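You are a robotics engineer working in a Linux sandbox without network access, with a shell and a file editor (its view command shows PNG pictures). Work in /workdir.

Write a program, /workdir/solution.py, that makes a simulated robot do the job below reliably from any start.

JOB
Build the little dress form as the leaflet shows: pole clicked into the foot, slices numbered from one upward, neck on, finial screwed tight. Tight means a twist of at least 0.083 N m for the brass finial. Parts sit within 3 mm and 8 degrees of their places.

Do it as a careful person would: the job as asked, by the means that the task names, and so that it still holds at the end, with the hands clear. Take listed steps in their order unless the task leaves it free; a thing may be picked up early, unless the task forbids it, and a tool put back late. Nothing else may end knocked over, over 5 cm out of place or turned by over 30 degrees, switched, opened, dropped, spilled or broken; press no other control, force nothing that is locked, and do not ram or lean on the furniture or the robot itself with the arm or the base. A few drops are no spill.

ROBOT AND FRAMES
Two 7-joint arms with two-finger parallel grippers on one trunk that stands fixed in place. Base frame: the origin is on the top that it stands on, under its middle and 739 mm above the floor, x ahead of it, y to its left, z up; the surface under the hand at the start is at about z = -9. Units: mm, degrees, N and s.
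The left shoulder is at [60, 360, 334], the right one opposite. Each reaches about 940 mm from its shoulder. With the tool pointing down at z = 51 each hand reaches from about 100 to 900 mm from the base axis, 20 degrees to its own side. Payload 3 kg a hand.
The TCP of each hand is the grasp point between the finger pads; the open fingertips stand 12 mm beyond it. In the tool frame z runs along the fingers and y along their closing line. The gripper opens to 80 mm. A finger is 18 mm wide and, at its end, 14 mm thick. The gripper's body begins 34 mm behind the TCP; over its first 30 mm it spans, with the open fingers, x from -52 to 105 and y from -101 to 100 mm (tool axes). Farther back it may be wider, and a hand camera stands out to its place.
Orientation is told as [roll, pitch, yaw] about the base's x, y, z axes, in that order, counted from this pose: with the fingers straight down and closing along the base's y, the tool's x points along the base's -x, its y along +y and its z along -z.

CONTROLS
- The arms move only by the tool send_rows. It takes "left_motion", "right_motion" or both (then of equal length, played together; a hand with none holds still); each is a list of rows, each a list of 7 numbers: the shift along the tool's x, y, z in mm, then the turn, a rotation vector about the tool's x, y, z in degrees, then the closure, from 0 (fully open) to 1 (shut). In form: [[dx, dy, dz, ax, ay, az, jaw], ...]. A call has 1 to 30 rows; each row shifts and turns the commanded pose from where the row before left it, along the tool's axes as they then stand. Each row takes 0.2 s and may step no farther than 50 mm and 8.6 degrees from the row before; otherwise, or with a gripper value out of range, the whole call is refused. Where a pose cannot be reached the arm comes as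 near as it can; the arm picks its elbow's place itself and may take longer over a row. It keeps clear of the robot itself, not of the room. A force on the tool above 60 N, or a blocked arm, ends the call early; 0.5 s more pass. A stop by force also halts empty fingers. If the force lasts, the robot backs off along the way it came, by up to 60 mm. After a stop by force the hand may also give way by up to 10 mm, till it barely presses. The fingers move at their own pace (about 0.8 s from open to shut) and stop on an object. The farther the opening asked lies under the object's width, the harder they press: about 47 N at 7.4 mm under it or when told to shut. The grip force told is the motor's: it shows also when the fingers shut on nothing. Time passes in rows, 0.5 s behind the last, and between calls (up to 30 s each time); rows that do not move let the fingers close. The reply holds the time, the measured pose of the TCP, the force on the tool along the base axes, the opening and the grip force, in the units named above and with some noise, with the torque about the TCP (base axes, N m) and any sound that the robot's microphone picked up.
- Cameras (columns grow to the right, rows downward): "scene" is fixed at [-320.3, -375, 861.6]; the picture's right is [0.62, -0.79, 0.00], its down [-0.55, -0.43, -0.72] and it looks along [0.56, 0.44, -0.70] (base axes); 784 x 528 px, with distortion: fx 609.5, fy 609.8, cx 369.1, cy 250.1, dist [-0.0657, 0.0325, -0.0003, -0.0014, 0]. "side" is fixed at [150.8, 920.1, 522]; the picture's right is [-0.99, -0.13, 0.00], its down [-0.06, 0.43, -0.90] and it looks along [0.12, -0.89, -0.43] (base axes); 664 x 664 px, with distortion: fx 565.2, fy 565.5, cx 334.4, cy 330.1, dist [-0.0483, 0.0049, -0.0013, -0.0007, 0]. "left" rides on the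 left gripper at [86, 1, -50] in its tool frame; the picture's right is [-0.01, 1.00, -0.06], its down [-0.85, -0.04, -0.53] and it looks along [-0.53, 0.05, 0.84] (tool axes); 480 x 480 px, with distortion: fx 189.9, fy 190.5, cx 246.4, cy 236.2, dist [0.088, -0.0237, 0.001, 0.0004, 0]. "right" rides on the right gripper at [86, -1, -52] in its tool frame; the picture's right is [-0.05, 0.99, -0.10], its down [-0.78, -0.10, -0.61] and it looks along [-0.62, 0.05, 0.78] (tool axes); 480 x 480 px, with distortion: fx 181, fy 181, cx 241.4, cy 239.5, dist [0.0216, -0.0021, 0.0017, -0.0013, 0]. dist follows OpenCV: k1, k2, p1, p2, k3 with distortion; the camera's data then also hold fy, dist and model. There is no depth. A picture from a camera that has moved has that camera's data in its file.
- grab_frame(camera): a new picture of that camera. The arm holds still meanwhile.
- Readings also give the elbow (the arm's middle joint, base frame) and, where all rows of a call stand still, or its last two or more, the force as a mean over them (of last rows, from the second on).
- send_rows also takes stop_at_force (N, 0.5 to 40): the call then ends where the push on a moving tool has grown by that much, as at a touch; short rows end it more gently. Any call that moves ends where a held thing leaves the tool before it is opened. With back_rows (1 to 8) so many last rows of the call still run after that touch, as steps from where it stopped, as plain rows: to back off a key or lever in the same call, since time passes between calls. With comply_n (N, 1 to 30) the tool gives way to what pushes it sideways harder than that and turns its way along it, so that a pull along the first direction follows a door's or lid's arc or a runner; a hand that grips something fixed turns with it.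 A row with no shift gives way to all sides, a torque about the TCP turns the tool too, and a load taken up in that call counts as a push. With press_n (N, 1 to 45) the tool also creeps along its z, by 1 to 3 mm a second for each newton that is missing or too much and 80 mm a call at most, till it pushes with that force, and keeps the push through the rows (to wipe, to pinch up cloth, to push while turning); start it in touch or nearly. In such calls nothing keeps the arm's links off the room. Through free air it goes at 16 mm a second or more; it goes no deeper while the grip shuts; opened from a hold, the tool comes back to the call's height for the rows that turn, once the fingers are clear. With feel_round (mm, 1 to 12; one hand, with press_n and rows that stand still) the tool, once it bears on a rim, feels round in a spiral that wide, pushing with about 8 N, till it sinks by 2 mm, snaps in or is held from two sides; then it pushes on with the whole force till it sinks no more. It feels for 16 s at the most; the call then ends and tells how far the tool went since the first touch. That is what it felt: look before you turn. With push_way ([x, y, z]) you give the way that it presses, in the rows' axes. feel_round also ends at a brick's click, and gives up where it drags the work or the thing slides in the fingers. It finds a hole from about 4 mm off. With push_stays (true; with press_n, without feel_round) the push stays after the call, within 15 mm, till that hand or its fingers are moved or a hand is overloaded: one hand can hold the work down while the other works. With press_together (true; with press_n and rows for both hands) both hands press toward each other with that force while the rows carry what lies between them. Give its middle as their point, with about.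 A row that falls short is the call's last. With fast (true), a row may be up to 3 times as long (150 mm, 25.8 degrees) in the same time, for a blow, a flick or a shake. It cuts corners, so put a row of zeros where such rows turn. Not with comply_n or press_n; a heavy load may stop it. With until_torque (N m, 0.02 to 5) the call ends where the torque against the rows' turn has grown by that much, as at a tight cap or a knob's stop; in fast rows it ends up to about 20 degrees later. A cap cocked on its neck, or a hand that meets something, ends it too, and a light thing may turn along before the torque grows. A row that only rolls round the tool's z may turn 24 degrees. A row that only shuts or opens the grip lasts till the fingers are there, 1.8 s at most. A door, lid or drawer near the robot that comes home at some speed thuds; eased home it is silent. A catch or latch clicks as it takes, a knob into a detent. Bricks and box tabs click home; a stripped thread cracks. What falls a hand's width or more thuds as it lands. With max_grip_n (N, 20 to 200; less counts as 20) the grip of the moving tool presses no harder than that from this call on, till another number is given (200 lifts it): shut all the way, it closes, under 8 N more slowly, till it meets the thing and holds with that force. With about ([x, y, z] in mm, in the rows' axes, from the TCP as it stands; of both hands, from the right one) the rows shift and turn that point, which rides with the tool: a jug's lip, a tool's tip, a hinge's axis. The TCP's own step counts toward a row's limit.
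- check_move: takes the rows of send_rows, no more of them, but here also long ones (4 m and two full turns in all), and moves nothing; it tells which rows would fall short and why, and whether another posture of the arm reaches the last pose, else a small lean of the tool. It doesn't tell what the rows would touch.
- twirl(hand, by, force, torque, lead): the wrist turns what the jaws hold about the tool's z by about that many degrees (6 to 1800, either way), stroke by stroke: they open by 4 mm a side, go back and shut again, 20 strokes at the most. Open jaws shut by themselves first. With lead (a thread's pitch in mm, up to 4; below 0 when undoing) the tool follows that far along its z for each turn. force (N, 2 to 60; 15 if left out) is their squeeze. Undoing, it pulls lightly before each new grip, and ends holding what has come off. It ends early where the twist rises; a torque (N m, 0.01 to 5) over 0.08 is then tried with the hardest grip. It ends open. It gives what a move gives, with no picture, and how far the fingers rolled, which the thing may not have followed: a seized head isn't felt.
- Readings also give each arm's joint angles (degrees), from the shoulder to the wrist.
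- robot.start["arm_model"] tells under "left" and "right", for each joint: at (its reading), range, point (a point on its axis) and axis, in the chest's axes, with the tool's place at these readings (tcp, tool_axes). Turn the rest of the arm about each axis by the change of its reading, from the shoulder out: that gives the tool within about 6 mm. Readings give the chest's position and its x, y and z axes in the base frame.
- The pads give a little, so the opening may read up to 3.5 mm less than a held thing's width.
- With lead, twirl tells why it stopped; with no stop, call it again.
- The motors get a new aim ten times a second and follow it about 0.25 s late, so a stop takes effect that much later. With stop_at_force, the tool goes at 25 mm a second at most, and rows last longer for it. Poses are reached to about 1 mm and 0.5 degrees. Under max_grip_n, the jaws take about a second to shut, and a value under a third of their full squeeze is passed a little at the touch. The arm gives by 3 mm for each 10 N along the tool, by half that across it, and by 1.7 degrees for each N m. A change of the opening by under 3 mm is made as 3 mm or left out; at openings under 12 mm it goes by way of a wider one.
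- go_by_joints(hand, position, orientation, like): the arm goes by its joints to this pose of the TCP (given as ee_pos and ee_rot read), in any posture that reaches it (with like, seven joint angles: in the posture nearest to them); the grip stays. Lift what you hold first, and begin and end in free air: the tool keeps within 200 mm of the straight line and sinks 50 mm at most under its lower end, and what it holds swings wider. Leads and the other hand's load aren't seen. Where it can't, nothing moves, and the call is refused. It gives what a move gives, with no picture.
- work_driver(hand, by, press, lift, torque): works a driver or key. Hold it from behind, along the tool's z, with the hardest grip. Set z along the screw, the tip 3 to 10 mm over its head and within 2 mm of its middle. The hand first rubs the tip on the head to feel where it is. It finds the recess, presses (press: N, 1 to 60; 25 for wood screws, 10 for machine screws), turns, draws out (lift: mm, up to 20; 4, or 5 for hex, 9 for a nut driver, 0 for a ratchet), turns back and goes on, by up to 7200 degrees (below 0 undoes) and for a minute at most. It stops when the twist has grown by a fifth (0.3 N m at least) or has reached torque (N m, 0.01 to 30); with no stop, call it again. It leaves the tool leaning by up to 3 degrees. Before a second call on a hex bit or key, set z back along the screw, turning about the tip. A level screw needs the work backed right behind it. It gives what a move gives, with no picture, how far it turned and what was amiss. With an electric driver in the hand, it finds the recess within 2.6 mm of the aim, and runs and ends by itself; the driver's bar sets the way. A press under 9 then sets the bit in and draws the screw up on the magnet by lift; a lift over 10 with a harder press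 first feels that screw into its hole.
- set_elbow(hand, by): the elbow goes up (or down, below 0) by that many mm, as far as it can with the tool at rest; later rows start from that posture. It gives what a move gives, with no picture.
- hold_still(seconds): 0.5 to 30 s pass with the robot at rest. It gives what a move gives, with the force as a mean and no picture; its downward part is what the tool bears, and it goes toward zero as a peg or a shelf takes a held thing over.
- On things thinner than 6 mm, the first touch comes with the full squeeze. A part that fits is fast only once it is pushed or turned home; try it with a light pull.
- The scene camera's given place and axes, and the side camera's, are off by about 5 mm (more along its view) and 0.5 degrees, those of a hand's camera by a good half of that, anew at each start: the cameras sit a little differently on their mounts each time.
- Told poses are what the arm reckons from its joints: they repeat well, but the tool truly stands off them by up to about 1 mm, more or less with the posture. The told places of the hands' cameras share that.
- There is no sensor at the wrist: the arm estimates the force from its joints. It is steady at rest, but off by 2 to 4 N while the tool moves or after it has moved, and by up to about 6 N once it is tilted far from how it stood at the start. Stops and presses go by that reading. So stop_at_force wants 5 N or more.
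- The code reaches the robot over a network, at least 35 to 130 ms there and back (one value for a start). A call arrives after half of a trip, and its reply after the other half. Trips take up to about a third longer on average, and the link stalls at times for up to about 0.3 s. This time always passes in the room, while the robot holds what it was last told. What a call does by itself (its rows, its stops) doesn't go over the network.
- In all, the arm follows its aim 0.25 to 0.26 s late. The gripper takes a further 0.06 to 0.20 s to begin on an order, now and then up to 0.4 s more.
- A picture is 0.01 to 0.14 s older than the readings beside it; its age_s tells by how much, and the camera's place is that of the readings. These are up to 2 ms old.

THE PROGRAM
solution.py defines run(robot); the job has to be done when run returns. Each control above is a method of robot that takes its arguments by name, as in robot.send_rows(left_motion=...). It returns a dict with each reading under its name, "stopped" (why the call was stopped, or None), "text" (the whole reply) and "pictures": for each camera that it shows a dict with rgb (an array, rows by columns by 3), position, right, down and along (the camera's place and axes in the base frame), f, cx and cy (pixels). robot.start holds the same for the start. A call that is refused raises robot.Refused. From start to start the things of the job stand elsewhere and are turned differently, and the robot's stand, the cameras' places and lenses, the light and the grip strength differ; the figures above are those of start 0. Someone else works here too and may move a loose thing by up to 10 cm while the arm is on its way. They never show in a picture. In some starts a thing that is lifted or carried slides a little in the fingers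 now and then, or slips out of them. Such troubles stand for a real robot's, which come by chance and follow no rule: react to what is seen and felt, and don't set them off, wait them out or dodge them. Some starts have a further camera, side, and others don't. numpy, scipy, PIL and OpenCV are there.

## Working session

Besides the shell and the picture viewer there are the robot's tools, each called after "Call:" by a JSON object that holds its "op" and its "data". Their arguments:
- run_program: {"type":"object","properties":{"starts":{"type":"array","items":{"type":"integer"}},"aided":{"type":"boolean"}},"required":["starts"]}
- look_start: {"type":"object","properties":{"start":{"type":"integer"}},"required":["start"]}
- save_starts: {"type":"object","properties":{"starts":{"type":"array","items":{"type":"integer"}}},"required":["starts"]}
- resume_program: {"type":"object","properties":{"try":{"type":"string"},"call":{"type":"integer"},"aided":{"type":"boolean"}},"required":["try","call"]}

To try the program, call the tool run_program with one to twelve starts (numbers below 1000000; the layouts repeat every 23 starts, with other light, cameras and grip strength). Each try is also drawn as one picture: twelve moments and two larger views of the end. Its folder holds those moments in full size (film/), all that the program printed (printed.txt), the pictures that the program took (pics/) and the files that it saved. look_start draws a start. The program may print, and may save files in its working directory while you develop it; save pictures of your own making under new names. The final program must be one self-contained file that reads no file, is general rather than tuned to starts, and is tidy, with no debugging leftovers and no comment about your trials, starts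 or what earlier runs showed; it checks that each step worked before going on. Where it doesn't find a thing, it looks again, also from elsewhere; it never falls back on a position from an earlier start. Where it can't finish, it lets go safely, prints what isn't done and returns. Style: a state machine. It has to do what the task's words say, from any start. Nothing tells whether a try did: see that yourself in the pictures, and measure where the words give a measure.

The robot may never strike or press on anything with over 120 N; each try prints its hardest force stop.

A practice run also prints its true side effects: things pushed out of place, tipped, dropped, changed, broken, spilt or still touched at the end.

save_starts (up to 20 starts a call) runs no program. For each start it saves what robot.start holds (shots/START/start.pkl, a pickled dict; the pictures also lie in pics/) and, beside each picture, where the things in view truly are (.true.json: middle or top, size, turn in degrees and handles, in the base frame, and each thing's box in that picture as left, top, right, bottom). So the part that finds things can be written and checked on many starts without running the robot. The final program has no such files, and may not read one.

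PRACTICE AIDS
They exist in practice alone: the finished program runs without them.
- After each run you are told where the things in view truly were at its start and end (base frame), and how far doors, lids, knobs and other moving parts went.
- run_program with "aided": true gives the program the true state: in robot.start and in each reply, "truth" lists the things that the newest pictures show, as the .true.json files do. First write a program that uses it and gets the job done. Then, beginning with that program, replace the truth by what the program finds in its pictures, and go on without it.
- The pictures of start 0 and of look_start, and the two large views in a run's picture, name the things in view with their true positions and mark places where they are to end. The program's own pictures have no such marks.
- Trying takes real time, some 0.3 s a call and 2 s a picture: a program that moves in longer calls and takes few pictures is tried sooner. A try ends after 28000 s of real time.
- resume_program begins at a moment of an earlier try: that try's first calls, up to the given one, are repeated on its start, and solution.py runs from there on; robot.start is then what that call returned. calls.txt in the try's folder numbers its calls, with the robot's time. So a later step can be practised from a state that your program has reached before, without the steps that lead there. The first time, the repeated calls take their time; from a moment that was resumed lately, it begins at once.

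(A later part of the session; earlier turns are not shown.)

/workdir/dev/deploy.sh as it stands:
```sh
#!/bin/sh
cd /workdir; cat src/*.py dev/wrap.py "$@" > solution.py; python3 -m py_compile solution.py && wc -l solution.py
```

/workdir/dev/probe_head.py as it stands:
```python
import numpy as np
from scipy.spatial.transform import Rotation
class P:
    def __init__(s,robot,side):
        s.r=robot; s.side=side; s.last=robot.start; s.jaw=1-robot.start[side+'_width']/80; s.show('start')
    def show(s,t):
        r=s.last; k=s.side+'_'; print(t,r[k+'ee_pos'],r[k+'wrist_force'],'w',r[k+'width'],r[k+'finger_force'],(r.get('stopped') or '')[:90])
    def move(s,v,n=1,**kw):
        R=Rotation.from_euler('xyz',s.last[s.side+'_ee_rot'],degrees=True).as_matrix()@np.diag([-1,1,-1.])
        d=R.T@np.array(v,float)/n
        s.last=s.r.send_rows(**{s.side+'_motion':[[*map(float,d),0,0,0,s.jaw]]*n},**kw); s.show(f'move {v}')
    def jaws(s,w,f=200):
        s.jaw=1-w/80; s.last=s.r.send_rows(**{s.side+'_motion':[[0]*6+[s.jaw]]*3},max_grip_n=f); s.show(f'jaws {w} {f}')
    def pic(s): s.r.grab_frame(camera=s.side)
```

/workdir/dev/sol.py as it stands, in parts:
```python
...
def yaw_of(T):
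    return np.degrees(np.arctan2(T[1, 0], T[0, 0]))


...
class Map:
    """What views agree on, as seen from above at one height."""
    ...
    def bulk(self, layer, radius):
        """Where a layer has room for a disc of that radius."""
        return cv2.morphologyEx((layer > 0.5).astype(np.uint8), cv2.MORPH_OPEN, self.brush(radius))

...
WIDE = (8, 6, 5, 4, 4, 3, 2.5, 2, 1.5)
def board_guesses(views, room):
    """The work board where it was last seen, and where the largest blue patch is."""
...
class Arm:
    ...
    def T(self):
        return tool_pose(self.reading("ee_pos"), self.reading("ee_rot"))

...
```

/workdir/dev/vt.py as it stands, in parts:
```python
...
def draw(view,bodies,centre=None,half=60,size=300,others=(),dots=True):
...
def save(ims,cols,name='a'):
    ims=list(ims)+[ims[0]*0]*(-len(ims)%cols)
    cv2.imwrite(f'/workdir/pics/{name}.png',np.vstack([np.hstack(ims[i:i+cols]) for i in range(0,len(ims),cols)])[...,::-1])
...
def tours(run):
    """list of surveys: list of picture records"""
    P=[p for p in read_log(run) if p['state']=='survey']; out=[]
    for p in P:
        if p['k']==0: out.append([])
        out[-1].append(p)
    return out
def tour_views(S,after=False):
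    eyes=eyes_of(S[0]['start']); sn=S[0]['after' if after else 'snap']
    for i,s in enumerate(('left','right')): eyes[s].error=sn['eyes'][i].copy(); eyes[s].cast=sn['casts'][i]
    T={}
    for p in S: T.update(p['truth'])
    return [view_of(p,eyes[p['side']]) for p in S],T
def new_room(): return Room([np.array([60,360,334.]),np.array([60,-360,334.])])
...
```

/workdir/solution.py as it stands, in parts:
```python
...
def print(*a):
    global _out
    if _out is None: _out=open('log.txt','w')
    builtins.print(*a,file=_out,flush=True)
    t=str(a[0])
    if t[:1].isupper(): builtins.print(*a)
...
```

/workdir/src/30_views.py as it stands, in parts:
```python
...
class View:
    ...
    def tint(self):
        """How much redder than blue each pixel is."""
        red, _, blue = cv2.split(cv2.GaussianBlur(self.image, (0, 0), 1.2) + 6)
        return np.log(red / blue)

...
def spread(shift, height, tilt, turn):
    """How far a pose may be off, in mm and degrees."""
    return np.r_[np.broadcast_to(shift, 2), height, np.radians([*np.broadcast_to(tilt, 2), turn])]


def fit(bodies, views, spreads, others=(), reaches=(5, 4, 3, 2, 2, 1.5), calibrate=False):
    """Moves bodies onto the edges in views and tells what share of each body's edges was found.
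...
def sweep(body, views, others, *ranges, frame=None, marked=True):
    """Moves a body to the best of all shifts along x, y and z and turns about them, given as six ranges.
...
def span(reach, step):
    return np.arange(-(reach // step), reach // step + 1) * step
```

```bash
cd /workdir && cat dev/probe_head.py > solution.py && cat >> solution.py <<'E'
def run(robot):
    p=P(robot,'right'); p.jaw=1
    def roll(a,n):
        p.last=robot.send_rows(right_motion=[[0,0,0,0,0,a/n,p.jaw]]*n); r=p.last
        print('roll',a,r['right_ee_rot'][2],r['right_wrist_force'],r['right_wrist_torque'][2])
    for k in range(4):
        for i in range(4): roll(5,2)
        t=p.last['right_wrist_torque'][2]
        p.jaws(38); print('drop',t-p.last['right_wrist_torque'][2]); p.jaws(0,20); p.jaws(0,30)
    p.jaws(40); p.move([0,0,60],4); p.pic()
E
```

```text
(no output)
```

Call:
{"op": "resume_program", "data": {"try": "059_start1060", "call": 454}}

```text
start 1060: the program ran to its end; ended at 724 s after 31 calls; force stops 0; side effects: none; picture: runs/060_start1060/film.png
truly, at the start (base frame, mm): iron foot middle [395.0, -51.0, 26.0], turned -1.0 degrees; number one slice middle [218.0, -55.0, 7.0], turned 89.0 degrees; number two slice middle [348.0, -250.0, 7.0], turned 47.0 degrees; number three slice middle [245.0, 48.0, 7.0], turned -88.0 degrees; number four slice middle [372.0, 233.0, 7.0], turned -45.0 degrees; number five slice middle [445.0, 140.0, 7.0], turned -41.0 degrees; number six slice middle [365.0, 68.0, 7.0], turned 138.0 degrees; number seven slice middle [219.0, -235.0, 7.0], turned -5.0 degrees; number eight slice middle [337.0, -414.0, 4.0], turned -107.0 degrees; wooden neck middle [439.0, 258.0, 8.0], turned 28.0 degrees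; flat pole middle [423.0, -167.0, 86.0], turned -88.0 degrees; brass finial middle [479.0, 221.0, 13.0], turned 104.0 degrees; leaflet middle [615.0, -129.0, 126.0], turned -98.0 degrees; orange t-shirt middle [359.0, 439.0, 24.0], its own corners (two of the hem, then the upper outer ends) [[370.0, 404.0, 0.0], [375.0, 431.0, -5.0], [448.0, 491.0, -5.0], [256.0, 418.0, -5.0]], the middle of its top edge [344.0, 484.0, -5.0], 21% lying open; blue work board middle [340.0, -60.0, 8.0], turned -93.0 degrees
truly, at the end (base frame, mm): iron foot middle [397.0, -53.0, 26.0], turned -90.0 degrees; number one slice middle [397.0, -53.0, 61.0], turned -90.0 degrees; number two slice middle [397.0, -53.0, 75.0], turned -91.0 degrees; number three slice middle [398.0, -53.0, 90.0], turned 89.0 degrees; number four slice middle [397.0, -53.0, 105.0], turned -90.0 degrees; number five slice middle [397.0, -53.0, 120.0], turned -90.0 degrees; number six slice middle [398.0, -53.0, 135.0], turned 90.0 degrees; number seven slice middle [397.0, -53.0, 149.0], turned -90.0 degrees; number eight slice middle [397.0, -53.0, 164.0], turned -91.0 degrees; wooden neck middle [397.0, -53.0, 180.0], turned -89.0 degrees; flat pole middle [397.0, -53.0, 116.0], turned -91.0 degrees; brass finial middle [397.0, -53.0, 204.0], turned 101.0 degrees; blue work board middle [341.0, -60.0, 8.0], turned -93.0 degrees; leaflet middle [615.0, -129.0, 126.0], turned -98.0 degrees
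start [395.8, -52.4, 204.7] [0.0, 0.3, 0.5] w 24.9 26.4 
roll 5 -151.4 [0.5, 1.4, 0.2] 0.27
roll 5 -156.7 [2.8, 2.9, 2.0] 0.27
roll 5 -161.5 [1.6, 2.2, 2.2] 0.35
roll 5 -166.3 [1.3, 1.6, 1.8] 0.27
jaws 38 200 [396.3, -52.5, 204.6] [1.3, 1.1, 1.9] w 37.8 0.1 
drop 0.36
jaws 0 20 [396.4, -52.4, 204.9] [1.2, 1.1, 1.9] w 24.9 17.9 
jaws 0 30 [396.4, -52.4, 204.9] [1.3, 1.1, 1.9] w 24.9 26.3 
roll 5 -171.5 [-0.1, 1.5, 1.9] 0.41
roll 5 -176.5 [0.7, 1.4, 0.2] 0.47
roll 5 178.6 [1.3, 1.2, -0.4] 0.39
roll 5 173.7 [1.9, 1.3, -0.9] 0.57
jaws 38 200 [396.3, -52.6, 204.8] [2.0, 0.9, -1.0] w 37.8 0.1 
drop 0.27999999999999997
jaws 0 20 [396.3, -52.6, 204.8] [2.0, 1.1, -1.0] w 25.2 18.0 
jaws 0 30 [396.3, -52.6, 204.8] [2.1, 1.1, -0.9] w 24.9 26.2 
roll 5 168.3 [0.9, 1.9, 0.1] 0.55
roll 5 163.7 [1.4, 1.0, -0.2] 0.22
roll 5 158.5 [0.5, 2.7, -0.8] 0.29
roll 5 153.5 [0.5, 0.8, -0.7] 0.38
jaws 38 200 [396.0, -52.0, 204.8] [0.8, 0.5, -0.8] w 38.1 0.1 
drop 0.23
jaws 0 20 [396.0, -52.0, 204.8] [0.9, 0.5, -0.7] w 25.2 18.1 
jaws 0 30 [396.0, -52.0, 204.8] [0.8, 0.6, -0.8] w 25.2 26.6 
roll 5 148.5 [1.9, 1.8, -0.6] 0.28
roll 5 143.4 [1.0, 1.7, 0.4] 0.52
roll 5 138.5 [0.8, 1.2, -0.3] 0.3
roll 5 133.6 [0.3, 1.1, 0.0] 0.38
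jaws 38 200 [396.1, -52.2, 204.8] [0.3, 1.0, -0.5] w 38.1 0.0 
drop 0.26
jaws 0 20 [396.1, -52.2, 204.8] [0.3, 0.9, -0.5] w 25.2 17.8 
jaws 0 30 [396.1, -52.2, 204.8] [0.3, 1.0, -0.4] w 25.2 26.4 
jaws 40 200 [396.1, -52.2, 204.8] [0.0, 1.0, -0.6] w 40.2 0.0 
move [0, 0, 60] [396.0, -52.7, 264.3] [0.9, 2.1, -2.5] w 40.2 0.0
```

```bash
cd /workdir && dev/deploy.sh; head -30 runs/059_start1071/log.txt | cut -c1-200; cat src/35_finding.py
```

```text
2042 solution.py
survey pole call 0 pic 0 t 0.0
   eyes [array([ 2.91,  1.97, -1.86]), array([ 7.1 , -4.57,  4.27])] scale 1.107 cpu 8 {}
SURVEY: the leaflet is not in sight
recover pole call 27 pic 10 t 43.4
survey pole call 29 pic 10 t 53.5
   slice 5 [0.94 0.85 0.93]
   slice 3 [0.88 0.55 0.71]
   slice 7 [0.94 0.74 0.94]
   slice 4 [0.88 0.77 0.81]
   slice 2 [0.92 0.91 0.99]
   slice 1 [0.9  0.54 0.45]
   slice 6 [0.92 0.52 0.51]
   guess 8 [ 399.87 -310.68   11.57] [0.69, 0.64]
   guess 8 [  51.89 -123.      2.37] [0.13, 0.23]
   guess 8 [457.16 334.24  10.98] [0.13, 0.21]
   guess 8 [311.98 293.14  14.72] [0.15, 0.2]
   guess neck [462.13 337.42   5.35] [0.33, 0.32]
   guess finial [463.15 338.8   17.82] [0.76, 0.51]
   guess neck [299.61 277.33  11.74] [0.96, 0.66]
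   pole [0.73]
   studs [0.36]
   eyes [array([ 2.96, -1.75,  1.45]), array([1.25, 1.07, 0.35])] scale 1.063 cpu 42 {3: 8}
fetch pole call 53 pic 20 t 94.3
   recognise pole 0.67
   studs [0.07]
   load 1 0.86 [   0.79    0.37 -149.94]
   held right [   0.79    0.37 -149.94] [-0.1 -0.6 -0. ] w 12.0 tool [392.1 -94.9 219.5] [ 0.   0.4 80.3]
line_up pole call 63 pic 22 t 137.2
   load 1 0.85 [   0.62    0.43 -149.18]
   held right [   0.62    0.43 -149.18] [-0.1 -1.  -0.1] w 12.0 tool [286.6   7.2 222.3] [   0.2    1.2 -179. ]
# ---------------------------------------------------------------- finding the things

@cache
def pattern(name):
    """The look of the marks on a shape's top, at one pixel to the millimetre."""
    fine, (a, b) = 8, (25, 12) if name in SLICES else (12, 9)
    marks = SHAPES[name].marks
    canvas = np.zeros(((2 * b + 1) * fine, (2 * a + 1) * fine), np.float32)
    for group, level in ((marks[:1], marks[0][1] or -0.15), (marks[1:], marks[-1][1] * 0.9)):
        cv2.fillPoly(canvas, [((loop[:, :2] + [a + 0.5, b + 0.5]) * fine).astype(np.int32) for loop, _ in group], level)
    return cv2.GaussianBlur(cv2.resize(canvas, (2 * a + 1, 2 * b + 1), interpolation=cv2.INTER_AREA), (0, 0), 0.9)


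def read_marks(view, names, T, scale, reach, turns):
    """For each name, how like its marks the picture is around the pose T, and the pose where it is most so."""
    b, a = np.array(pattern(names[0]).shape) // 2 + reach
    x, y = np.meshgrid(np.arange(-a, a + 1.0), np.arange(-b, b + 1.0))
    top = np.stack([x, y, np.full(x.shape, SHAPES[names[0]].height)], -1) * scale
    best = dict.fromkeys(names, (0.0, T))
    for turn in turns:
        turned = T @ pose(angles=(0, 0, turn))
        points = apply(turned, top)
        patch, shown = sample(view.light, view.project(points)[0]), view.shows(points)
        covered = cv2.matchTemplate(shown.astype(np.float32), np.ones_like(pattern(names[0])), cv2.TM_CCORR)
        for name in names:
            likeness = cv2.matchTemplate(patch, pattern(name), cv2.TM_CCOEFF_NORMED)
            _, score, _, spot = cv2.minMaxLoc(likeness * (covered > 0.9 * pattern(name).size))
            if score > best[name][0]:
                best[name] = score, turned @ pose([*(np.array(spot) - reach) * scale, 0])
    return best


def turn_to_marks(body, views, reach):
    """Turns a round body so that its hole lies as the views show it, and tells how like a hole that is."""
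    turns = span(87, 6)
    scores = [np.mean([read_marks(view, [body.name], body.T, body.scale, reach, [turn])[body.name][0] for view in views] or 0)
              for turn in turns]
    body.T = body.T @ pose(angles=(0, 0, turns[np.argmax(scores)]))
    return max(scores)


def best_views(views, point, count):
    """The views that show a point in most detail."""
    around = point + disc(22, 0, 6)
    return sorted([view for view in views if view.shows(around).all()], key=lambda view: -view.detail(point))[:count]


class Map:
    """What views agree on, as seen from above at one height."""

    STEP = 2.5

    def __init__(self, views, height):
        x, y = np.meshgrid(np.arange(30, 660, self.STEP), np.arange(-680, 760, self.STEP))
        self.points = np.stack([x, y, np.full(x.shape, height)], -1)
        self.warm, self.blue, self.dark, total = np.zeros((4, *x.shape))
        for view in views:
            weight = view.detail(self.points) * view.shows(self.points)
            pixels = view.project(self.points)[0]
            tint = sample(view.tint, pixels) - view.eye.cast
            self.warm += weight * (tint > 0.17)
            self.blue += weight * (tint < -0.17)
            self.dark += weight * (np.abs(tint) < 0.25) * (sample(view.light, pixels) < 0.8 * np.median(view.light))
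            total += weight
        for layer in (self.warm, self.blue, self.dark):
            layer /= np.maximum(total, 0.15)

    def brush(self, radius):
        return cv2.getStructuringElement(cv2.MORPH_ELLIPSE, (2 * int(radius / self.STEP) + 1,) * 2)

    def bulk(self, layer, radius):
        """Where a layer has room for a disc of that radius."""
        return cv2.morphologyEx((layer > 0.5).astype(np.uint8), cv2.MORPH_OPEN, self.brush(radius))

    def patches(self, mask):
        """The points of each connected patch of a mask, the largest first."""
        count, labels = cv2.connectedComponents(mask)
        return sorted((self.points[labels == k] for k in range(1, count)), key=len, reverse=True)

    def small_fry(self, layer):
        """A layer without the patches that are far larger than any part."""
        labels = cv2.connectedComponents(self.bulk(layer, 5))[1]
        return layer * ((labels == 0) | (np.bincount(labels.ravel())[labels] * self.STEP ** 2 < 22000))

    def peaks(self, layer, inner, outer, least):
        """The middles of the patches that fill a disc of the inner radius and end before the outer one."""
        away = norm(np.stack(np.meshgrid(*[span(outer + 10, self.STEP)] * 2)), axis=0)
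        core, ring = away < inner, (away > outer) & (away < outer + 10)
        score = cv2.filter2D(layer, -1, core / core.sum() - ring / ring.sum())
        score = cv2.GaussianBlur(score, (0, 0), inner / self.STEP / 3)
        tops = (score > least) & (score == cv2.dilate(score, self.brush(1.5 * inner)))
        return self.points[tops][np.argsort(-score[tops])]

    def without(self, layer, bodies, rim):
        """A layer with the ground that bodies stand on left out."""
        keep = np.ones(layer.shape, np.uint8)
        for body in bodies:
            cells = (body.world(body.shape.points)[:, :2] - self.points[0, 0, :2]) / self.STEP
            cv2.fillConvexPoly(keep, cv2.convexHull(cells.round().astype(np.int32)), 0)
        return layer * cv2.erode(keep, self.brush(rim))


LEVEL = spread(3, 3, 0.05, 4)
LOOSE = spread(3, 4, 10, 5)
WIDE = (8, 6, 5, 4, 4, 3, 2.5, 2, 1.5)


def board_guesses(views, room):
    """The work board where it was last seen, and where the largest blue patch is."""
    if room.board is not None:
        yield Body("board", SHAPES["board"], room.board, room.scale)
    layout = Map(views, 0.0)
    for patch in layout.patches(layout.bulk(layout.blue, 14))[:1]:
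        middle, sides, turn = cv2.minAreaRect(patch[:, :2].astype(np.float32))
        yield Body("board", SHAPES["board"], pose([*middle, -2], (0, 0, wrap(turn + 90 * (sides[0] > sides[1]), 180))),
                   max(sides) / 2 / BOARD[1])


def find_board(views, room):
    """The work board, with the cameras set right by its edges."""
    for eye in {view.eye for view in views}:
        eye.cast = np.median(np.concatenate([view.tint[view.clear > 0] for view in views if view.eye is eye]))
    for board in board_guesses(views, room):
        sweep(board, views, [], span(16, 4), span(16, 4), span(8, 4), [0], [0], span(2, 0.7))
        share = fit([board], views, [spread(5, 5, 0.05, 2)], reaches=WIDE, calibrate=True)[0]
        if share > 0.3 and 0.85 < board.scale < 1.2:
            return board
    return None


def shown(shape, body, views):
    """What share of the edges of a shape, which is a detail of a body, the views show."""
    return fit([Body("detail", shape, body.T, body.scale)], views, [spread(0.5, 0.5, 0.05, 0.05)], reaches=(2, 1.5))[0]


def settle(body, views, room):
    """Fits a part that may lie askew, lays it flat if it all but is, and tells how well it fits."""
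    others = room.others(body.name)
    share = fit([body], views, [LOOSE], others)[0]
    floor = room.floor(body.T[None, :3, 3], rim=0)[0]
    if tilt_of(body.T) * body.shape.outline[:, 0].max() < 120 and abs(body.T[2, 3] - floor) < 2.5:
        body.T = pose([*body.T[:2, 3], floor], (0, 0, yaw_of(body.T)))
        share = fit([body], views, [spread(2, 0.5, 0.05, 3)], others, reaches=(3, 2, 1.5))[0]
    return share


def find_form(views, room, count):
    """The foot, with so many parts on it."""
    layout = Map(views, room.board[2, 3] + 12)
    spots = room.near_board(layout.peaks(layout.dark + layout.warm * (count > 1), 42, 58, 0.2), 60)[:3 + count // 2]
    found = []
    for spot in [body.T[:3, 3] for body in room.things.values() if body.name == "form"] + list(spots):
        form = Body("form", form_shape(count), pose([*spot[:2], room.board[2, 3]]), room.scale)
        seen = best_views(views, spot, 6)
        foot = Body("foot", SHAPES["foot"], form.T, room.scale)
        sweep(foot, seen, [], span(24, 2), span(24, 2), [0], [0], [0], [0])
        fit([foot], seen, [spread(3, 0.5, 0.05, 0.01)], reaches=(4, 4))
        if count:
            turned = [form.at(foot.T @ pose(angles=(0, 0, turn))) for turn in range(0, 180, 10)]
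            form = max(turned, key=lambda body: sweep(body, seen[:4], [], *[[0]] * 6))
        else:
            turn_to_marks(foot, seen[:3], 3)
            form.T = foot.T
        found.append((fit([form], seen, [spread(2, 0.5, 0.05, 4)], reaches=(3, 2, 1.5))[0], form))
        if found[-1][0] > 0.6:
            break
    return likeliest(found, 0.35)


def find_leaflet(views, room):
    """The leaflet stands beyond the board. Other edges run like its foot, so it has to fit well all round."""
    found = []
    for beyond in (28, 40, 16, 52, 64, 76, 88):
        sheet = Body("sheet", SHAPES["sheet"], room.board @ pose(BOARD * [1, 0, -1] * room.scale + [beyond, 0, 0]))
        sweep(sheet, views, [], span(6, 3), [0], [0], [0], [0], span(9, 0.75))
        sweep(sheet, views, [], span(6, 3), span(198, 3), [0], [0], [0], span(1.5, 0.75))
        found.append((fit([sheet], views, [spread(5, 1, (0.05, 1), 2)])[0], Body("leaflet", SHAPES["leaflet"], sheet.T)))
        if found[-1][0] > 0.8:
            break
    return likeliest(found, 0.65)


def find_clutter(views, room):
    """Low mounds over whatever large, warm-coloured things lie beside the board."""
    layout = Map(views, room.table + 25)
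    beside = np.abs(apply(inv(room.board), layout.points)[..., 1]) < 630
    mounds = []
    for patch in layout.patches(layout.bulk(layout.warm * beside, 55)):
        rim = cv2.convexHull(patch[:, :2].astype(np.float32))[:, 0]
        mounds.append(Body("clutter", Shape([Solid(np.c_[rim, np.zeros(len(rim))], np.c_[
            0.55 * rim + 0.45 * patch[:, :2].mean(0), np.full(len(rim), 95)])]), pose((0, 0, room.table))))
    return {("clutter", k): mound for k, mound in enumerate(mounds)}


def likeliest(found, least):
    share, body = max(found, key=lambda pair: pair[0], default=(0, None))
    return body if share > least else None


def resting(name, spot, room, angles=(0, 0, 0)):
    """A part so turned, with its middle over a spot and its lowest point on the floor."""
    body = Body(name, SHAPES[name], pose(angles=angles), room.scale)
    return body.at(moved(body.T, [*(spot - body.middle)[:2], room.floor(spot[None], rim=10)[0] - body.outline[:, 2].min()]))


def find_slices(views, room, spots):
    """The slices that lie face up at these spots, told apart by their numbers."""
    scores, tried = np.zeros((len(spots), len(SLICES))), {}
    for j, spot in enumerate(spots):
        seen = best_views(views, spot, 5)
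        reads = [read_marks(view, SLICES, resting(1, spot, room).T, room.scale, 12, span(86, 8)) for view in seen[:3]]
        likeness = np.array([np.mean([read[number][0] for read in reads] or 0) for number in SLICES])
        for k in np.flatnonzero(likeness > max(0.45, likeness.max() - 0.12)):
            body = tried[j, k] = Body(SLICES[k], SHAPES[SLICES[k]], likeliest([read[SLICES[k]] for read in reads], 0), room.scale)
            share = settle(body, seen, room)
            if DEBUG and share > 0.5: print("   slice", body.name, np.array([likeness[k], share, shown(INK[body.name], body, seen[:3])]))
            if share > 0.45 and shown(INK[body.name], body, seen[:3]) > 0.35:
                scores[j, k] = 1 + likeness[k] + share
    found = {}
    for j, k in zip(*linear_sum_assignment(scores, maximize=True)):
        if scores[j, k] and all(flat_gap(tried[j, k].T, other.T) > 25 for other in found.values()):
            found[SLICES[k]] = tried[j, k]
    return found


def tumbled(name, spot, room):
    """A slice, the neck or the finial in all the ways that it may have come to rest at a spot."""
    leans = {"neck": [(0, 0), (180, 0), (95, 0), (0, 95)], "finial": [(0, 0), (0, 90), (0, 116)]}.get(
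        name, [(0, 0), (22, 0), (0, 18), (180, 0), (202, 0), (180, 18)])
    return [resting(name, spot, room, (*lean, yaw)) for lean in leans for yaw in range(0, 360 if sum(lean) % 180 else 180, 15)]


def best_guess(guesses, views, room):
    """Fits the most promising of many guesses at how a part lies at one spot, and gives the best with how well it fits."""
    seen = best_views(views, guesses[0].middle, 6)
    others = [body for body in room.others(guesses[0].name) if body.gap(guesses[0].middle[None])[0] < 90]
    guesses = sorted(guesses, key=lambda body: -sweep(body, seen[:4], others, span(12, 2), span(12, 2), *[[0]] * 4,
                                                      frame=pose(body.middle), marked=body.name not in SLICES))
    found = []
    for upright in (True, False):
        for body in [body for body in guesses if body.upright == upright][:4]:
            found.append((fit([body], seen, [LOOSE], others, (4, 3, 3, 2, 2, 1.5))[0], body.at(body.T)))
            turn = min(5, 300 / body.height)
            sweep(body, seen[:4], others, span(2, 2), span(2, 2), span(6, 3), span(2 * turn, turn), span(2 * turn, turn),
                  span(turn, turn), frame=pose(body.middle))
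            found.append((fit([body], seen, [LOOSE], others, (3, 3, 2, 2, 1.5))[0], body))
    share, body = max(found, key=lambda pair: pair[0])
    if DEBUG: print("   guess", body.name, body.middle, [round(max([float(s) for s, b in found if b.upright == u] or [0]), 2) for u in (1, 0)])
    if body.upright:
        settle(body, seen, room)
    return share, body


def find_tumbled(views, room, names, spots):
    """Those of the named parts that lie at these spots, any way up."""
    shares, found = dict.fromkeys(names, 0), {}
    for spot in spots:
        tried = [best_guess(tumbled(name, spot, room), views, room) for name in names if shares[name] < 0.75]
        for share, body in sorted(tried, key=lambda pair: pair[0] + 0.13 * pair[1].upright)[-1:]:
            if share > max(shares[body.name], 0.55 if body.upright else 0.68):
                shares[body.name], found[body.name] = share, body
    return found


def bars(views, room):
    """The spots and headings at which two long edges run side by side, as far apart as the pole is wide."""
    layout = Map([], room.board[2, 3] + 9)
    grain, total = np.zeros(layout.points.shape[:2], complex), 0.15
    for view in views:
        weight = view.detail(layout.points) * view.shows(layout.points)
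        top = sample(view.smooth, view.project(layout.points)[0])
        slopes = (cv2.Sobel(top, -1, 1, 0) + 1j * cv2.Sobel(top, -1, 0, 1)) ** 2
        grain += weight * slopes.sum(-1) / (np.abs(slopes).sum(-1) + 1500)
        total += weight
    grain = layout.without(grain / total, [*room.things.values(), *room.stand], 3)
    headings, scores = np.arange(0, 180, 3), []
    x, y = np.meshgrid(*[span(80, layout.STEP)] * 2)
    for way in np.exp(-1j * np.radians(headings)):
        along = (x + 1j * y) * way
        lines = [np.exp(-(along.imag - side * room.scale) ** 2 / 4) * (np.abs(along.real) < 76) for side in (8.4, -8.4)]
        scores.append(np.minimum(*[cv2.filter2D(-(grain * way ** 2).real, -1, line / line.sum()) for line in lines]))
    best = np.max(scores, 0) * room.over_board(layout.points, 190)
    tops = np.argwhere((best > 0.15) & (best == cv2.dilate(best, layout.brush(25))))
    return [(layout.points[j, k], headings[np.argmax([score[j, k] for score in scores])])
            for j, k in sorted(tops, key=lambda top: -best[tuple(top)])]


def pole_guesses(views, room):
    """The pole upright or leaning in its holder, standing free, and fallen over, each with how well it fits."""
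    home, others = Body("pole", SHAPES["pole"], moved(room.things["holder"].T, 4 * UP), room.scale), room.others("pole")
    pole = home.at(home.T)
    yield fit([pole], views, [spread(2, 1, 1, 4)], others)[0], pole
    pole = home.at(home.T)
    sweep(pole, views, others, [0], [0], range(0, 20, 4), span(12, 0.8), span(12, 0.8), [0])
    yield fit([pole], views, [LOOSE], others, (3, 3, 2, 2, 1.5))[0], pole
    tiles = home.world(np.array(sorted(corners(span(200, 50), span(200, 50), [0]), key=norm)))
    for spot, yaw in product(room.near_board(tiles, 25), (0, 60, 120)):
        pole = resting("pole", spot, room, (0, 0, yaw))
        seen = best_views(views, pole.middle, 5)
        sweep(pole, seen, [], span(27, 3), span(27, 3), *[[0]] * 4, frame=home.T)
        if fit([pole], seen, [spread(3, 1, 0.3, 30)], reaches=(4, 3, 2, 1.5))[0] > 0.42:
            yield best_guess([resting("pole", pole.middle, room, (0, 0, turn)) for turn in range(0, 180, 15)], views, room)
    for spot, heading in bars(views, room)[:5]:
        lying = [resting("pole", spot, room, (90 + lean, 0, heading + 90)) for lean in span(12, 3)]
        yield best_guess([body.at(body.T @ pose(shift * UP)) for body in lying for shift in span(48, 24)], views, room)


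def find_pole(views, room):
    """The pole, wherever it is. Many edges on the bench look somewhat like a lying one, so that has to fit better."""
    found = []
    for share, pole in pole_guesses(views, room):
        found.append((share - 0.1 * (not pole.upright), pole))
        if found[-1][0] > 0.62:
            break
    if DEBUG: print("   pole", [round(float(share), 2) for share, _ in found])
    pole = likeliest(found, 0.48)
    return pole and stud_end(pole, views)


def stud_end(pole, views):
    """The pole as it is or end for end, whichever puts its stud where the views show one."""
    ends = [pole] + [pole.at(pole.T @ pose(157.7 * UP, (180, 0, 0)))] * (not pole.upright)
    if DEBUG: print("   studs", np.array([shown(SHAPES["stud"], body, views) for body in ends]))
    return max(ends, key=lambda body: shown(SHAPES["stud"], body, views))


def take_stock(views, room, count):
    """Fills the room with what the views show, so many parts being on the form."""
    board = find_board(views, room)
    if board is None:
        raise Trouble("the work board is not in sight")
    room.furnish(board.T, board.scale)
    holder = Body("holder", SHAPES["holder"], board.T @ pose(HOLDER_ON_BOARD * board.scale, (0, 0, 90)), board.scale)
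    fixed = {"holder": holder, "leaflet": find_leaflet(views, room), "form": find_form(views, room, count)}
    for name, body in fixed.items():
        if body is None:
            raise Trouble(f"the {name} is not in sight")
    room.things = fixed | find_clutter(views, room)
    layout = Map(views, room.board[2, 3] + 10)
    warm = layout.without(layout.warm, fixed.values(), 4)
    slices = find_slices(views, room, room.near_board(layout.peaks(warm, 22, 45, 0.45), 190)[:16])
    room.things |= {name: slices[name] for name in ORDER[count:] if name in slices}
    calibrate(views, room, board)
    for group, size in ((SLICES, (22, 45, 0.45)), (("neck", "finial"), (11, 20, 0.3))):
        spots = layout.peaks(layout.without(layout.small_fry(warm), room.things.values(), 5), *size)
        missing = [name for name in ORDER[count:] if name in group and name not in room.things]
        room.things |= find_tumbled(views, room, missing, room.near_board(spots, 190)[:6])
    if not count and (pole := find_pole(views, room)):
        room.things["pole"] = pole
    calibrate(views, room, board)


def calibrate(views, room, board):
    """Fits the board, the things on it and the cameras to one another."""
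    bodies = [board] + [body for body in room.things.values() if body.name not in ("leaflet", "clutter")]
    fit(bodies, views, [LOOSE if tilt_of(body.T) > 0.5 else LEVEL for body in bodies], reaches=(3, 3, 2, 2, 1.5), calibrate=True)
    room.furnish(board.T, board.scale)


def recognise(body, view, others, slack):
    """Fits a part to one close view, and tells whether it is there and is the part that it was taken for."""
    share = fit([body], [view], [slack], others, (6, 5, 4, 3, 2, 2, 1.5))[0]
    if DEBUG: print("   recognise", body.name, round(share, 2))
    if body.name == "pole":
        return share > 0.4 and stud_end(body, [view]) is body
    if body.name not in SLICES or not body.upright:
        return share > 0.4
    reads = {number: read[0] for number, read in read_marks(view, SLICES, body.T, body.scale, 2, [0]).items()}
    if DEBUG: print("   reads", np.round(list(reads.values()), 2), round(shown(INK[body.name], body, [view]), 2))
    return min(share, shown(INK[body.name], body, [view])) > 0.4 and reads[body.name] > max(reads.values()) - 0.02


def find_mounted(name, views, form):
    """How far over its place on the form the views show a part; infinite if it is not there."""
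    seat = form.T @ pose(SEATS[name] * form.scale * UP)
    body, under = Body(name, SHAPES[name], seat, form.scale), [form.at(moved(form.T, -UP))]
    sweep(body, views, under, [0], [0], range(0, 9, 2), [0], [0], span(3, 3))
    share = fit([body], views, [spread(0.6, 3, 1, 3)], under, (3.4, 3, 2, 2, 1.5))[0]
    if DEBUG: print("   mounted", name, round(share, 2), between(seat, body.T)[:3])
    return body.T[2, 3] - seat[2, 3] if share > 0.5 else np.inf


def find_perched(name, views, room):
    """A slice or the neck that has stayed on the pole's shoulder; None if it is not there."""
    form = room.things["form"]
    guesses = [Body(name, SHAPES[name], form.T @ pose(SHOULDER * form.scale * UP, (0, 0, yaw)), form.scale)
               for yaw in range(0, 180, 15)]
    return likeliest([best_guess(guesses, views, room)], 0.55)


def study_form(form, count, view, others):
    """Fits the form, with so many parts on it, to a close view, and tells whether it is there. The pole's top counts most."""
    share = fit([form], [view], [spread(2, 0.1, 0.05, 3)], others)[0]
    if count:
        tip = Body("tip", SHAPES["tip"], form.T, form.scale)
        top = [Body(name, SHAPES[name], form.T @ pose((SEATS[name] * form.scale - 1) * UP), form.scale)
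               for name in ORDER[1:count][-1:]]
        tip_share = fit([tip], [view], [spread(1.5, 0.3, 0.02, 3)], top + others, (4, 3, 2, 2, 1.5))[0]
        if DEBUG: print("   form %.2f tip %.2f" % (share, tip_share), between(form.T, tip.T)[:3])
        if tip_share > 0.45:
            form.T = tip.T
    return share > 0.35


def load_guesses(body, view):
    """Where a part in the fingers may be: as it was, or slid and swung by a little or by more."""
    yield body.at(body.T)
    pads, swing = view.tool @ inv(PAD), min(4, 100 / body.height)
    if body.name == "pole":
        for slides in ([0], np.arange(-36, 9, 1.5)):
            yield max((body.at(body.T @ pose(slide * UP)) for slide in slides),
                      key=lambda guess: sweep(guess, [view], [], span(1, 1), [0], [0], [0], span(8, swing), [0], frame=pads))
    else:
        for far in (1, 3):
            guess = body.at(body.T)
            sweep(guess, [view], [], span(4 * far, far), span(2, 1), span(4 * far, far), span(swing, swing),
                  span(2 * swing * far, swing * far), span(3 * far, 3 * far))
            yield guess
    swung = [body.at(pads @ pose(angles=(0, turn, 0)) @ inv(pads) @ body.T) for turn in span(84, 12)]
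    yield from sorted(swung, key=lambda guess: -sweep(guess, [view], [], span(6, 2), [0], span(6, 2), [0], span(6, swing), [0],
                                                      frame=pads))[:3]
    for drop, pitch in product((0, -5), (0, 15, -15, 35, -35)) if body.name in SLICES else ():
        T = body.T @ pose(drop * UP, (0, pitch, 0))
        yield body.at(read_marks(view, [body.name], T, body.scale, 30, span(48, 4))[body.name][1])


def study_load(held, view):
    """The part in the fingers where a view shows it, with its pose in the tool's frame; None if it is not there."""
    found = []
    turn = 0.05 if held.name == "pole" else 1  # the pole lies flat on the pads
    for body in load_guesses(held.at(view.tool @ held.T), view):
        fit([body], [view], [spread(2, 2, 3, 3 * turn)], reaches=(3.4,) * 4 if len(found) < 3 else (8, 6, 5, 3.4, 3.4))
        share = fit([body], [view], [spread(1, 1, 1, 2 * turn)], reaches=(3, 2, 2, 1.5, 1.5))[0]
        found.append((share - 0.02 * min(len(found), 2), body))
        if DEBUG: print("   load", len(found), round(found[-1][0], 2), between(DOWN, inv(view.tool) @ body.T)[:3])
        if max(share for share, _ in found) > 0.8 - 0.04 * min(len(found), 3):
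            break
    body = likeliest(found, 0.4)
    return body and body.at(inv(view.tool) @ body.T)


DEBUG = False
```

```bash
cd /workdir && cat src/30_views.py && ./py <<'E'
S=tours('059_start1071')[0]
V,_=tour_views(S); room=new_room()
for eye in {v.eye for v in V}: eye.cast=np.median(np.concatenate([v.tint[v.clear>0] for v in V if v.eye is eye])); print(eye.cast)
L=Map(V,0.)
b=list(board_guesses(V,room))[0]; print(b.T[:3,3],yaw_of(b.T),b.scale)
sweep(b, V, [], span(16, 4), span(16, 4), span(8, 4), [0], [0], span(2, 0.7)); print(b.T[:3,3],yaw_of(b.T),b.scale)
print(fit([b], V, [spread(5, 5, 0.05, 2)], reaches=WIDE, calibrate=True)); print(b.T[:3,3],yaw_of(b.T),b.scale)
print(tours('059_start1071')[1][0]['after']['board'][:3,3])
im=cv2.resize((np.dstack([L.blue,L.bulk(L.blue,14),L.warm])*255).astype('u1'),(300,300))
save([draw(v,[b],None,240,300) for v in V]+[im],4)
E
```

```text
# ---------------------------------------------------------------- pictures

def camera_pose(picture):
    T = pose(picture["position"])
    T[:3, :3] = Rotation.from_matrix(np.c_[picture["right"], picture["down"], picture["along"]]).as_matrix()
    return T


def sample(image, pixels):
    return cv2.remap(image, pixels.astype(np.float32), None, cv2.INTER_LINEAR, borderMode=cv2.BORDER_REPLICATE)


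class Eye:
    """A hand's camera: where it is told to sit on the tool, and what the pictures say is wrong with that."""

    def __init__(self, picture, tool):
        self.mount = inv(tool) @ camera_pose(picture)
        self.error = np.zeros(6)
        self.cast = 0.0


class View:
    """One picture from a hand's camera. What the hand covers is left out, and so is what a given load covers."""

    def __init__(self, picture, eye, opening, load=None):
        self.eye, self.opening = eye, opening
        self.tool = camera_pose(picture) @ inv(eye.mount)
        self.error = np.zeros(3)
        self.image = picture["rgb"].astype(np.float32)
        self.smooth = cv2.GaussianBlur(self.image, (0, 0), 0.7)
        self.focal = np.array([picture["f"], picture.get("fy", picture["f"])])
        self.centre = np.array([picture["cx"], picture["cy"]])
        self.lens = picture.get("dist", np.zeros(5))
        self.hand = hand_bodies(self.tool, opening) + ([load.at(self.tool @ load.T)] if load else [])
        self.update()
        self.clear = np.ones(self.image.shape[:2], np.float32)
        for body in self.hand:
            for solid in body.shape.solids:
                ends = body.world(solid.points)[solid.edges[:, :2]]
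                pixels, ahead = self.project(row_of(ends[:, 0], ends[:, 1], 12).reshape(-1, 3), 4.0)
                cv2.fillConvexPoly(self.clear, cv2.convexHull(pixels[ahead].astype(np.int32)), 0)
        self.clear = cv2.erode(self.clear, np.ones((7, 7)), borderType=cv2.BORDER_CONSTANT, borderValue=0)

    @cached_property
    def tint(self):
        """How much redder than blue each pixel is."""
        red, _, blue = cv2.split(cv2.GaussianBlur(self.image, (0, 0), 1.2) + 6)
        return np.log(red / blue)

    @cached_property
    def light(self):
        return self.image.mean(2)

    @cached_property
    def gradients(self):
        soft = cv2.GaussianBlur(self.image, (0, 0), 1.0)
        return [cv2.Sobel(soft, -1, *way, scale=1 / 8) for way in ((1, 0), (0, 1))]

    def update(self):
        self.T = moved(self.tool @ self.eye.mount @ nudge(self.eye.error), self.error)
        self.place = self.T[:3, 3]

    def project(self, points, widest=3.3):
        """Pixels of points, and whether they lie ahead of the lens."""
        seen = (points - self.place) @ self.T[:3, :3]
        depth = np.maximum(seen[..., 2], 1.0)
        x, y = seen[..., 0] / depth, seen[..., 1] / depth
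        r = np.minimum(x * x + y * y, widest)
        k1, k2, p1, p2, k3 = self.lens
        gain = 1 + r * (k1 + r * (k2 + r * k3))
        bent = np.stack([x * gain + 2 * p1 * x * y + p2 * (r + 2 * x * x),
                         y * gain + 2 * p2 * x * y + p1 * (r + 2 * y * y)], -1)
        return bent * self.focal + self.centre, (seen[..., 2] > 5) & (r < widest)

    def shows(self, points):
        """Whether points lie in the picture, clear of the hand."""
        pixels, ahead = self.project(points)
        return ahead & (sample(self.clear, pixels.reshape(-1, *pixels.shape[-2:])).reshape(ahead.shape) > 0.5)

    def detail(self, points):
        """Pixels to the square millimetre on a level surface at these points."""
        rays = points - self.place
        depth = np.maximum(rays @ self.T[:3, 2], 0.6 * norm(rays, axis=-1))
        return self.focal[0] ** 2 * np.maximum(-rays[..., 2], 0) / depth ** 3


# ---------------------------------------------------------------- fitting shapes to the edges in pictures

class Edges:
    """Points along the edges that a body should show in a view."""

    def __init__(self, view, body, others, marked=True):
        lines = body.shape.lines(body.local(view.place), marked)
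        ends = body.world(body.shape.points)[lines[:, :2]]
        pixels, ahead = view.project(ends)
        long = norm(ends[:, 1] - ends[:, 0], axis=1) > 250
        lengths = np.where(long, 300, norm(pixels[:, 1] - pixels[:, 0], axis=1).clip(max=400) * ahead.any(1))
        reach = np.cumsum(lengths)
        steps = np.arange(0.5, lengths.sum(), 1.5)
        which = np.searchsorted(reach, steps)
        self.share = (reach[which] - steps) / lengths[which]
        self.lines = lines[which]
        points = self.points(body)
        pixels, keep = view.project(points)
        keep &= (np.abs(pixels / view.image.shape[1::-1] - 0.5) < 0.49).all(1)
        for other, grow in [(body, -0.1)] + [(other, 0.7) for other in view.hand + others if other is not body]:
            keep[keep] = ~other.hides(points[keep], view.place, grow)
        self.share, self.lines = self.share[keep], self.lines[keep]

    def __len__(self):
        return len(self.lines)

    def points(self, body):
        ends = body.shape.points[self.lines[:, :2]]
        return body.world(ends[:, 0] + self.share[:, None] * (ends[:, 1] - ends[:, 0]))

    def geometry(self, view, body):
        """The points, their pixels, the normals there, and how far the edge moves in the picture with its point."""
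        points = self.points(body)
        pixels = view.project(points[:, None] + 0.1 * np.eye(4, 3, -1))[0]
        slopes = (pixels[:, 1:] - pixels[:, :1]) / 0.1
        ends = body.shape.points[self.lines[:, :2]]
        along = np.einsum("ni,nij->nj", (ends[:, 1] - ends[:, 0]) @ body.T[:3, :3].T, slopes)
        normals = along[:, ::-1] * [1, -1] / (norm(along, axis=1)[:, None] + 1e-9)
        return points, pixels[:, 0], normals, np.einsum("nij,nj->ni", slopes, normals)

    def strength(self, change):
        """How well changes of colour across the edges, one row to a point, suit them."""
        light = change.mean(-1)
        shade = self.lines[:, 2:]
        return np.where(shade == 0, np.sqrt(light ** 2 + 2 * ((change - light[..., None]) ** 2).sum(-1)),
                        np.maximum(shade * light, 0))

    def match(self, view, pixels, normals, reach):
        """The offset of the likeliest edge in the picture from each point, and how far to trust it."""
        offsets = np.arange(-reach - 0.5, reach + 0.75, 0.5)
        across, along = normals[:, None], (normals[:, ::-1] * [1, -1])[:, None]
        spots = pixels[:, None] + offsets[:, None] * across
        strength = self.strength(sum(side * sample(view.smooth, spots + k * along + 0.6 * side * across)
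                                     for k, side in product((-1.2, 0, 1.2), (1, -1))) / 3.6)
        before, at, after = strength[:, :-2], strength[:, 1:-1], strength[:, 2:]
        score = np.sqrt(at) * ((at >= before) & (at > after)) * np.exp(-(offsets[1:-1] / reach) ** 2)
        best = np.arange(len(score)), score.argmax(1)
        fine = 0.25 * (after[best] - before[best]) / np.maximum(2 * at[best] - before[best] - after[best], 1e-6)
        return offsets[1:-1][best[1]] + np.clip(fine, -0.25, 0.25), np.clip((at[best] - 1.5) / 5, 0, 1) * (score[best] > 0)


def spread(shift, height, tilt, turn):
    """How far a pose may be off, in mm and degrees."""
    return np.r_[np.broadcast_to(shift, 2), height, np.radians([*np.broadcast_to(tilt, 2), turn])]


def fit(bodies, views, spreads, others=(), reaches=(5, 4, 3, 2, 2, 1.5), calibrate=False):
    """Moves bodies onto the edges in views and tells what share of each body's edges was found.

    With calibrate, the common size of the bodies and the errors of the cameras are found along with them.
    """
    eyes = list({id(view.eye): view.eye for view in views}.values())
    starts = [body.T for body in bodies]
    at_eyes = 6 * len(bodies)
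    at_views = at_eyes + 6 * len(eyes)
    slack = np.concatenate([*spreads, np.tile(spread(3, 6, 0.4, 0.4) if calibrate else [1e-6] * 6, len(eyes)),
                            np.full(3 * len(views), 0.4 if calibrate else 1e-6), [0.05 if calibrate else 1e-7]])
    for reach in reaches:
        drift = np.concatenate([between(T, body.T) for T, body in zip(starts, bodies)]
                               + [eye.error * calibrate for eye in eyes] + [view.error * calibrate for view in views] + [[0]])
        normal, pull = np.diag(slack ** -2.0), -drift / slack ** 2
        tally = np.zeros((len(bodies), 2))
        for (b, body), (v, view) in product(enumerate(bodies), enumerate(views)):
            edges = Edges(view, body, [*bodies, *others], marked=reach < 3.5)
            if len(edges) < 12:
                continue
            points, pixels, normals, slopes = edges.geometry(view, body)
            offsets, trust = edges.match(view, pixels, normals, reach)
            weights = trust / (1 + (offsets / (0.3 * reach)) ** 2) * min(1.0, 250 / len(edges))
            arms, R = points - body.T[:3, 3], body.T[:3, :3]
            J = np.c_[slopes @ R, np.cross(arms, slopes) @ R, -slopes @ view.T[:3, :3],
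                      -np.cross(points - view.place, slopes) @ view.T[:3, :3], -slopes, (slopes * arms).sum(1)]
            e = at_eyes + 6 * eyes.index(view.eye)
            columns = np.r_[6 * b:6 * b + 6, e:e + 6, at_views + 3 * v:at_views + 3 * v + 3, len(slack) - 1]
            normal[np.ix_(columns, columns)] += J.T @ (weights[:, None] * J)
            pull[columns] += J.T @ (weights * offsets)
            tally[b] += (trust * (np.abs(offsets) < 0.8)).sum(), len(edges)
        step = slack * np.linalg.solve(normal * np.outer(slack, slack), pull * slack)
        for b, body in enumerate(bodies):
            body.T = body.T @ nudge(step[6 * b:6 * b + 6])
        if calibrate:
            for body in bodies:
                body.scale *= 1 + step[-1]
            for e, eye in enumerate(eyes):
                eye.error += step[at_eyes + 6 * e:at_eyes + 6 * e + 6]
            for v, view in enumerate(views):
                view.error += step[at_views + 3 * v:at_views + 3 * v + 3]
                view.update()
    return tally[:, 0] / np.maximum(tally[:, 1], 40)


def sweep(body, views, others, *ranges, frame=None, marked=True):
    """Moves a body to the best of all shifts along x, y and z and turns about them, given as six ranges.

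    The axes are its own, or those of a frame. Tells how strong its edges are there.
    """
    frame = body.T if frame is None else frame
    steps = np.array(list(product(*ranges)), float)
    turns = Rotation.from_rotvec(steps[:, 3:], degrees=True).as_matrix()
    scores, count = np.zeros(len(steps)), 0
    for view in views:
        edges = Edges(view, body, others, marked)
        if len(edges) < 12:
            continue
        every = slice(None, None, 1 + len(edges) // 200)
        edges.lines, edges.share = edges.lines[every], edges.share[every]
        points, _, normals, _ = edges.geometry(view, body)
        tried = np.einsum("kij,nj->nki", turns, apply(inv(frame), points)) + steps[:, :3]
        pixels = view.project(apply(frame, tried))[0]
        change = sum(sample(gradient, pixels) * normals[:, k, None, None] for k, gradient in enumerate(view.gradients))
        scores += np.sqrt(edges.strength(change).clip(max=16)).sum(0)
        count += len(edges)
    best = steps[scores.argmax()]
    body.T = frame @ nudge(np.r_[best[:3], np.radians(best[3:])]) @ inv(frame) @ body.T
    return scores.max() / max(count, 40)


def span(reach, step):
    return np.arange(-(reach // step), reach // step + 1) * step


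0.072950825
0.09758721
[310.18   7.48  -2.  ] -12.761924743652344 1.1403997467785347
[304.15  17.05 -10.  ] -11.361924743652343 1.1403997467785347
[0.38]
[307.95  23.09  -4.33] -10.044829849659688 1.1067616636268534
[315.09  27.79   2.54]
```

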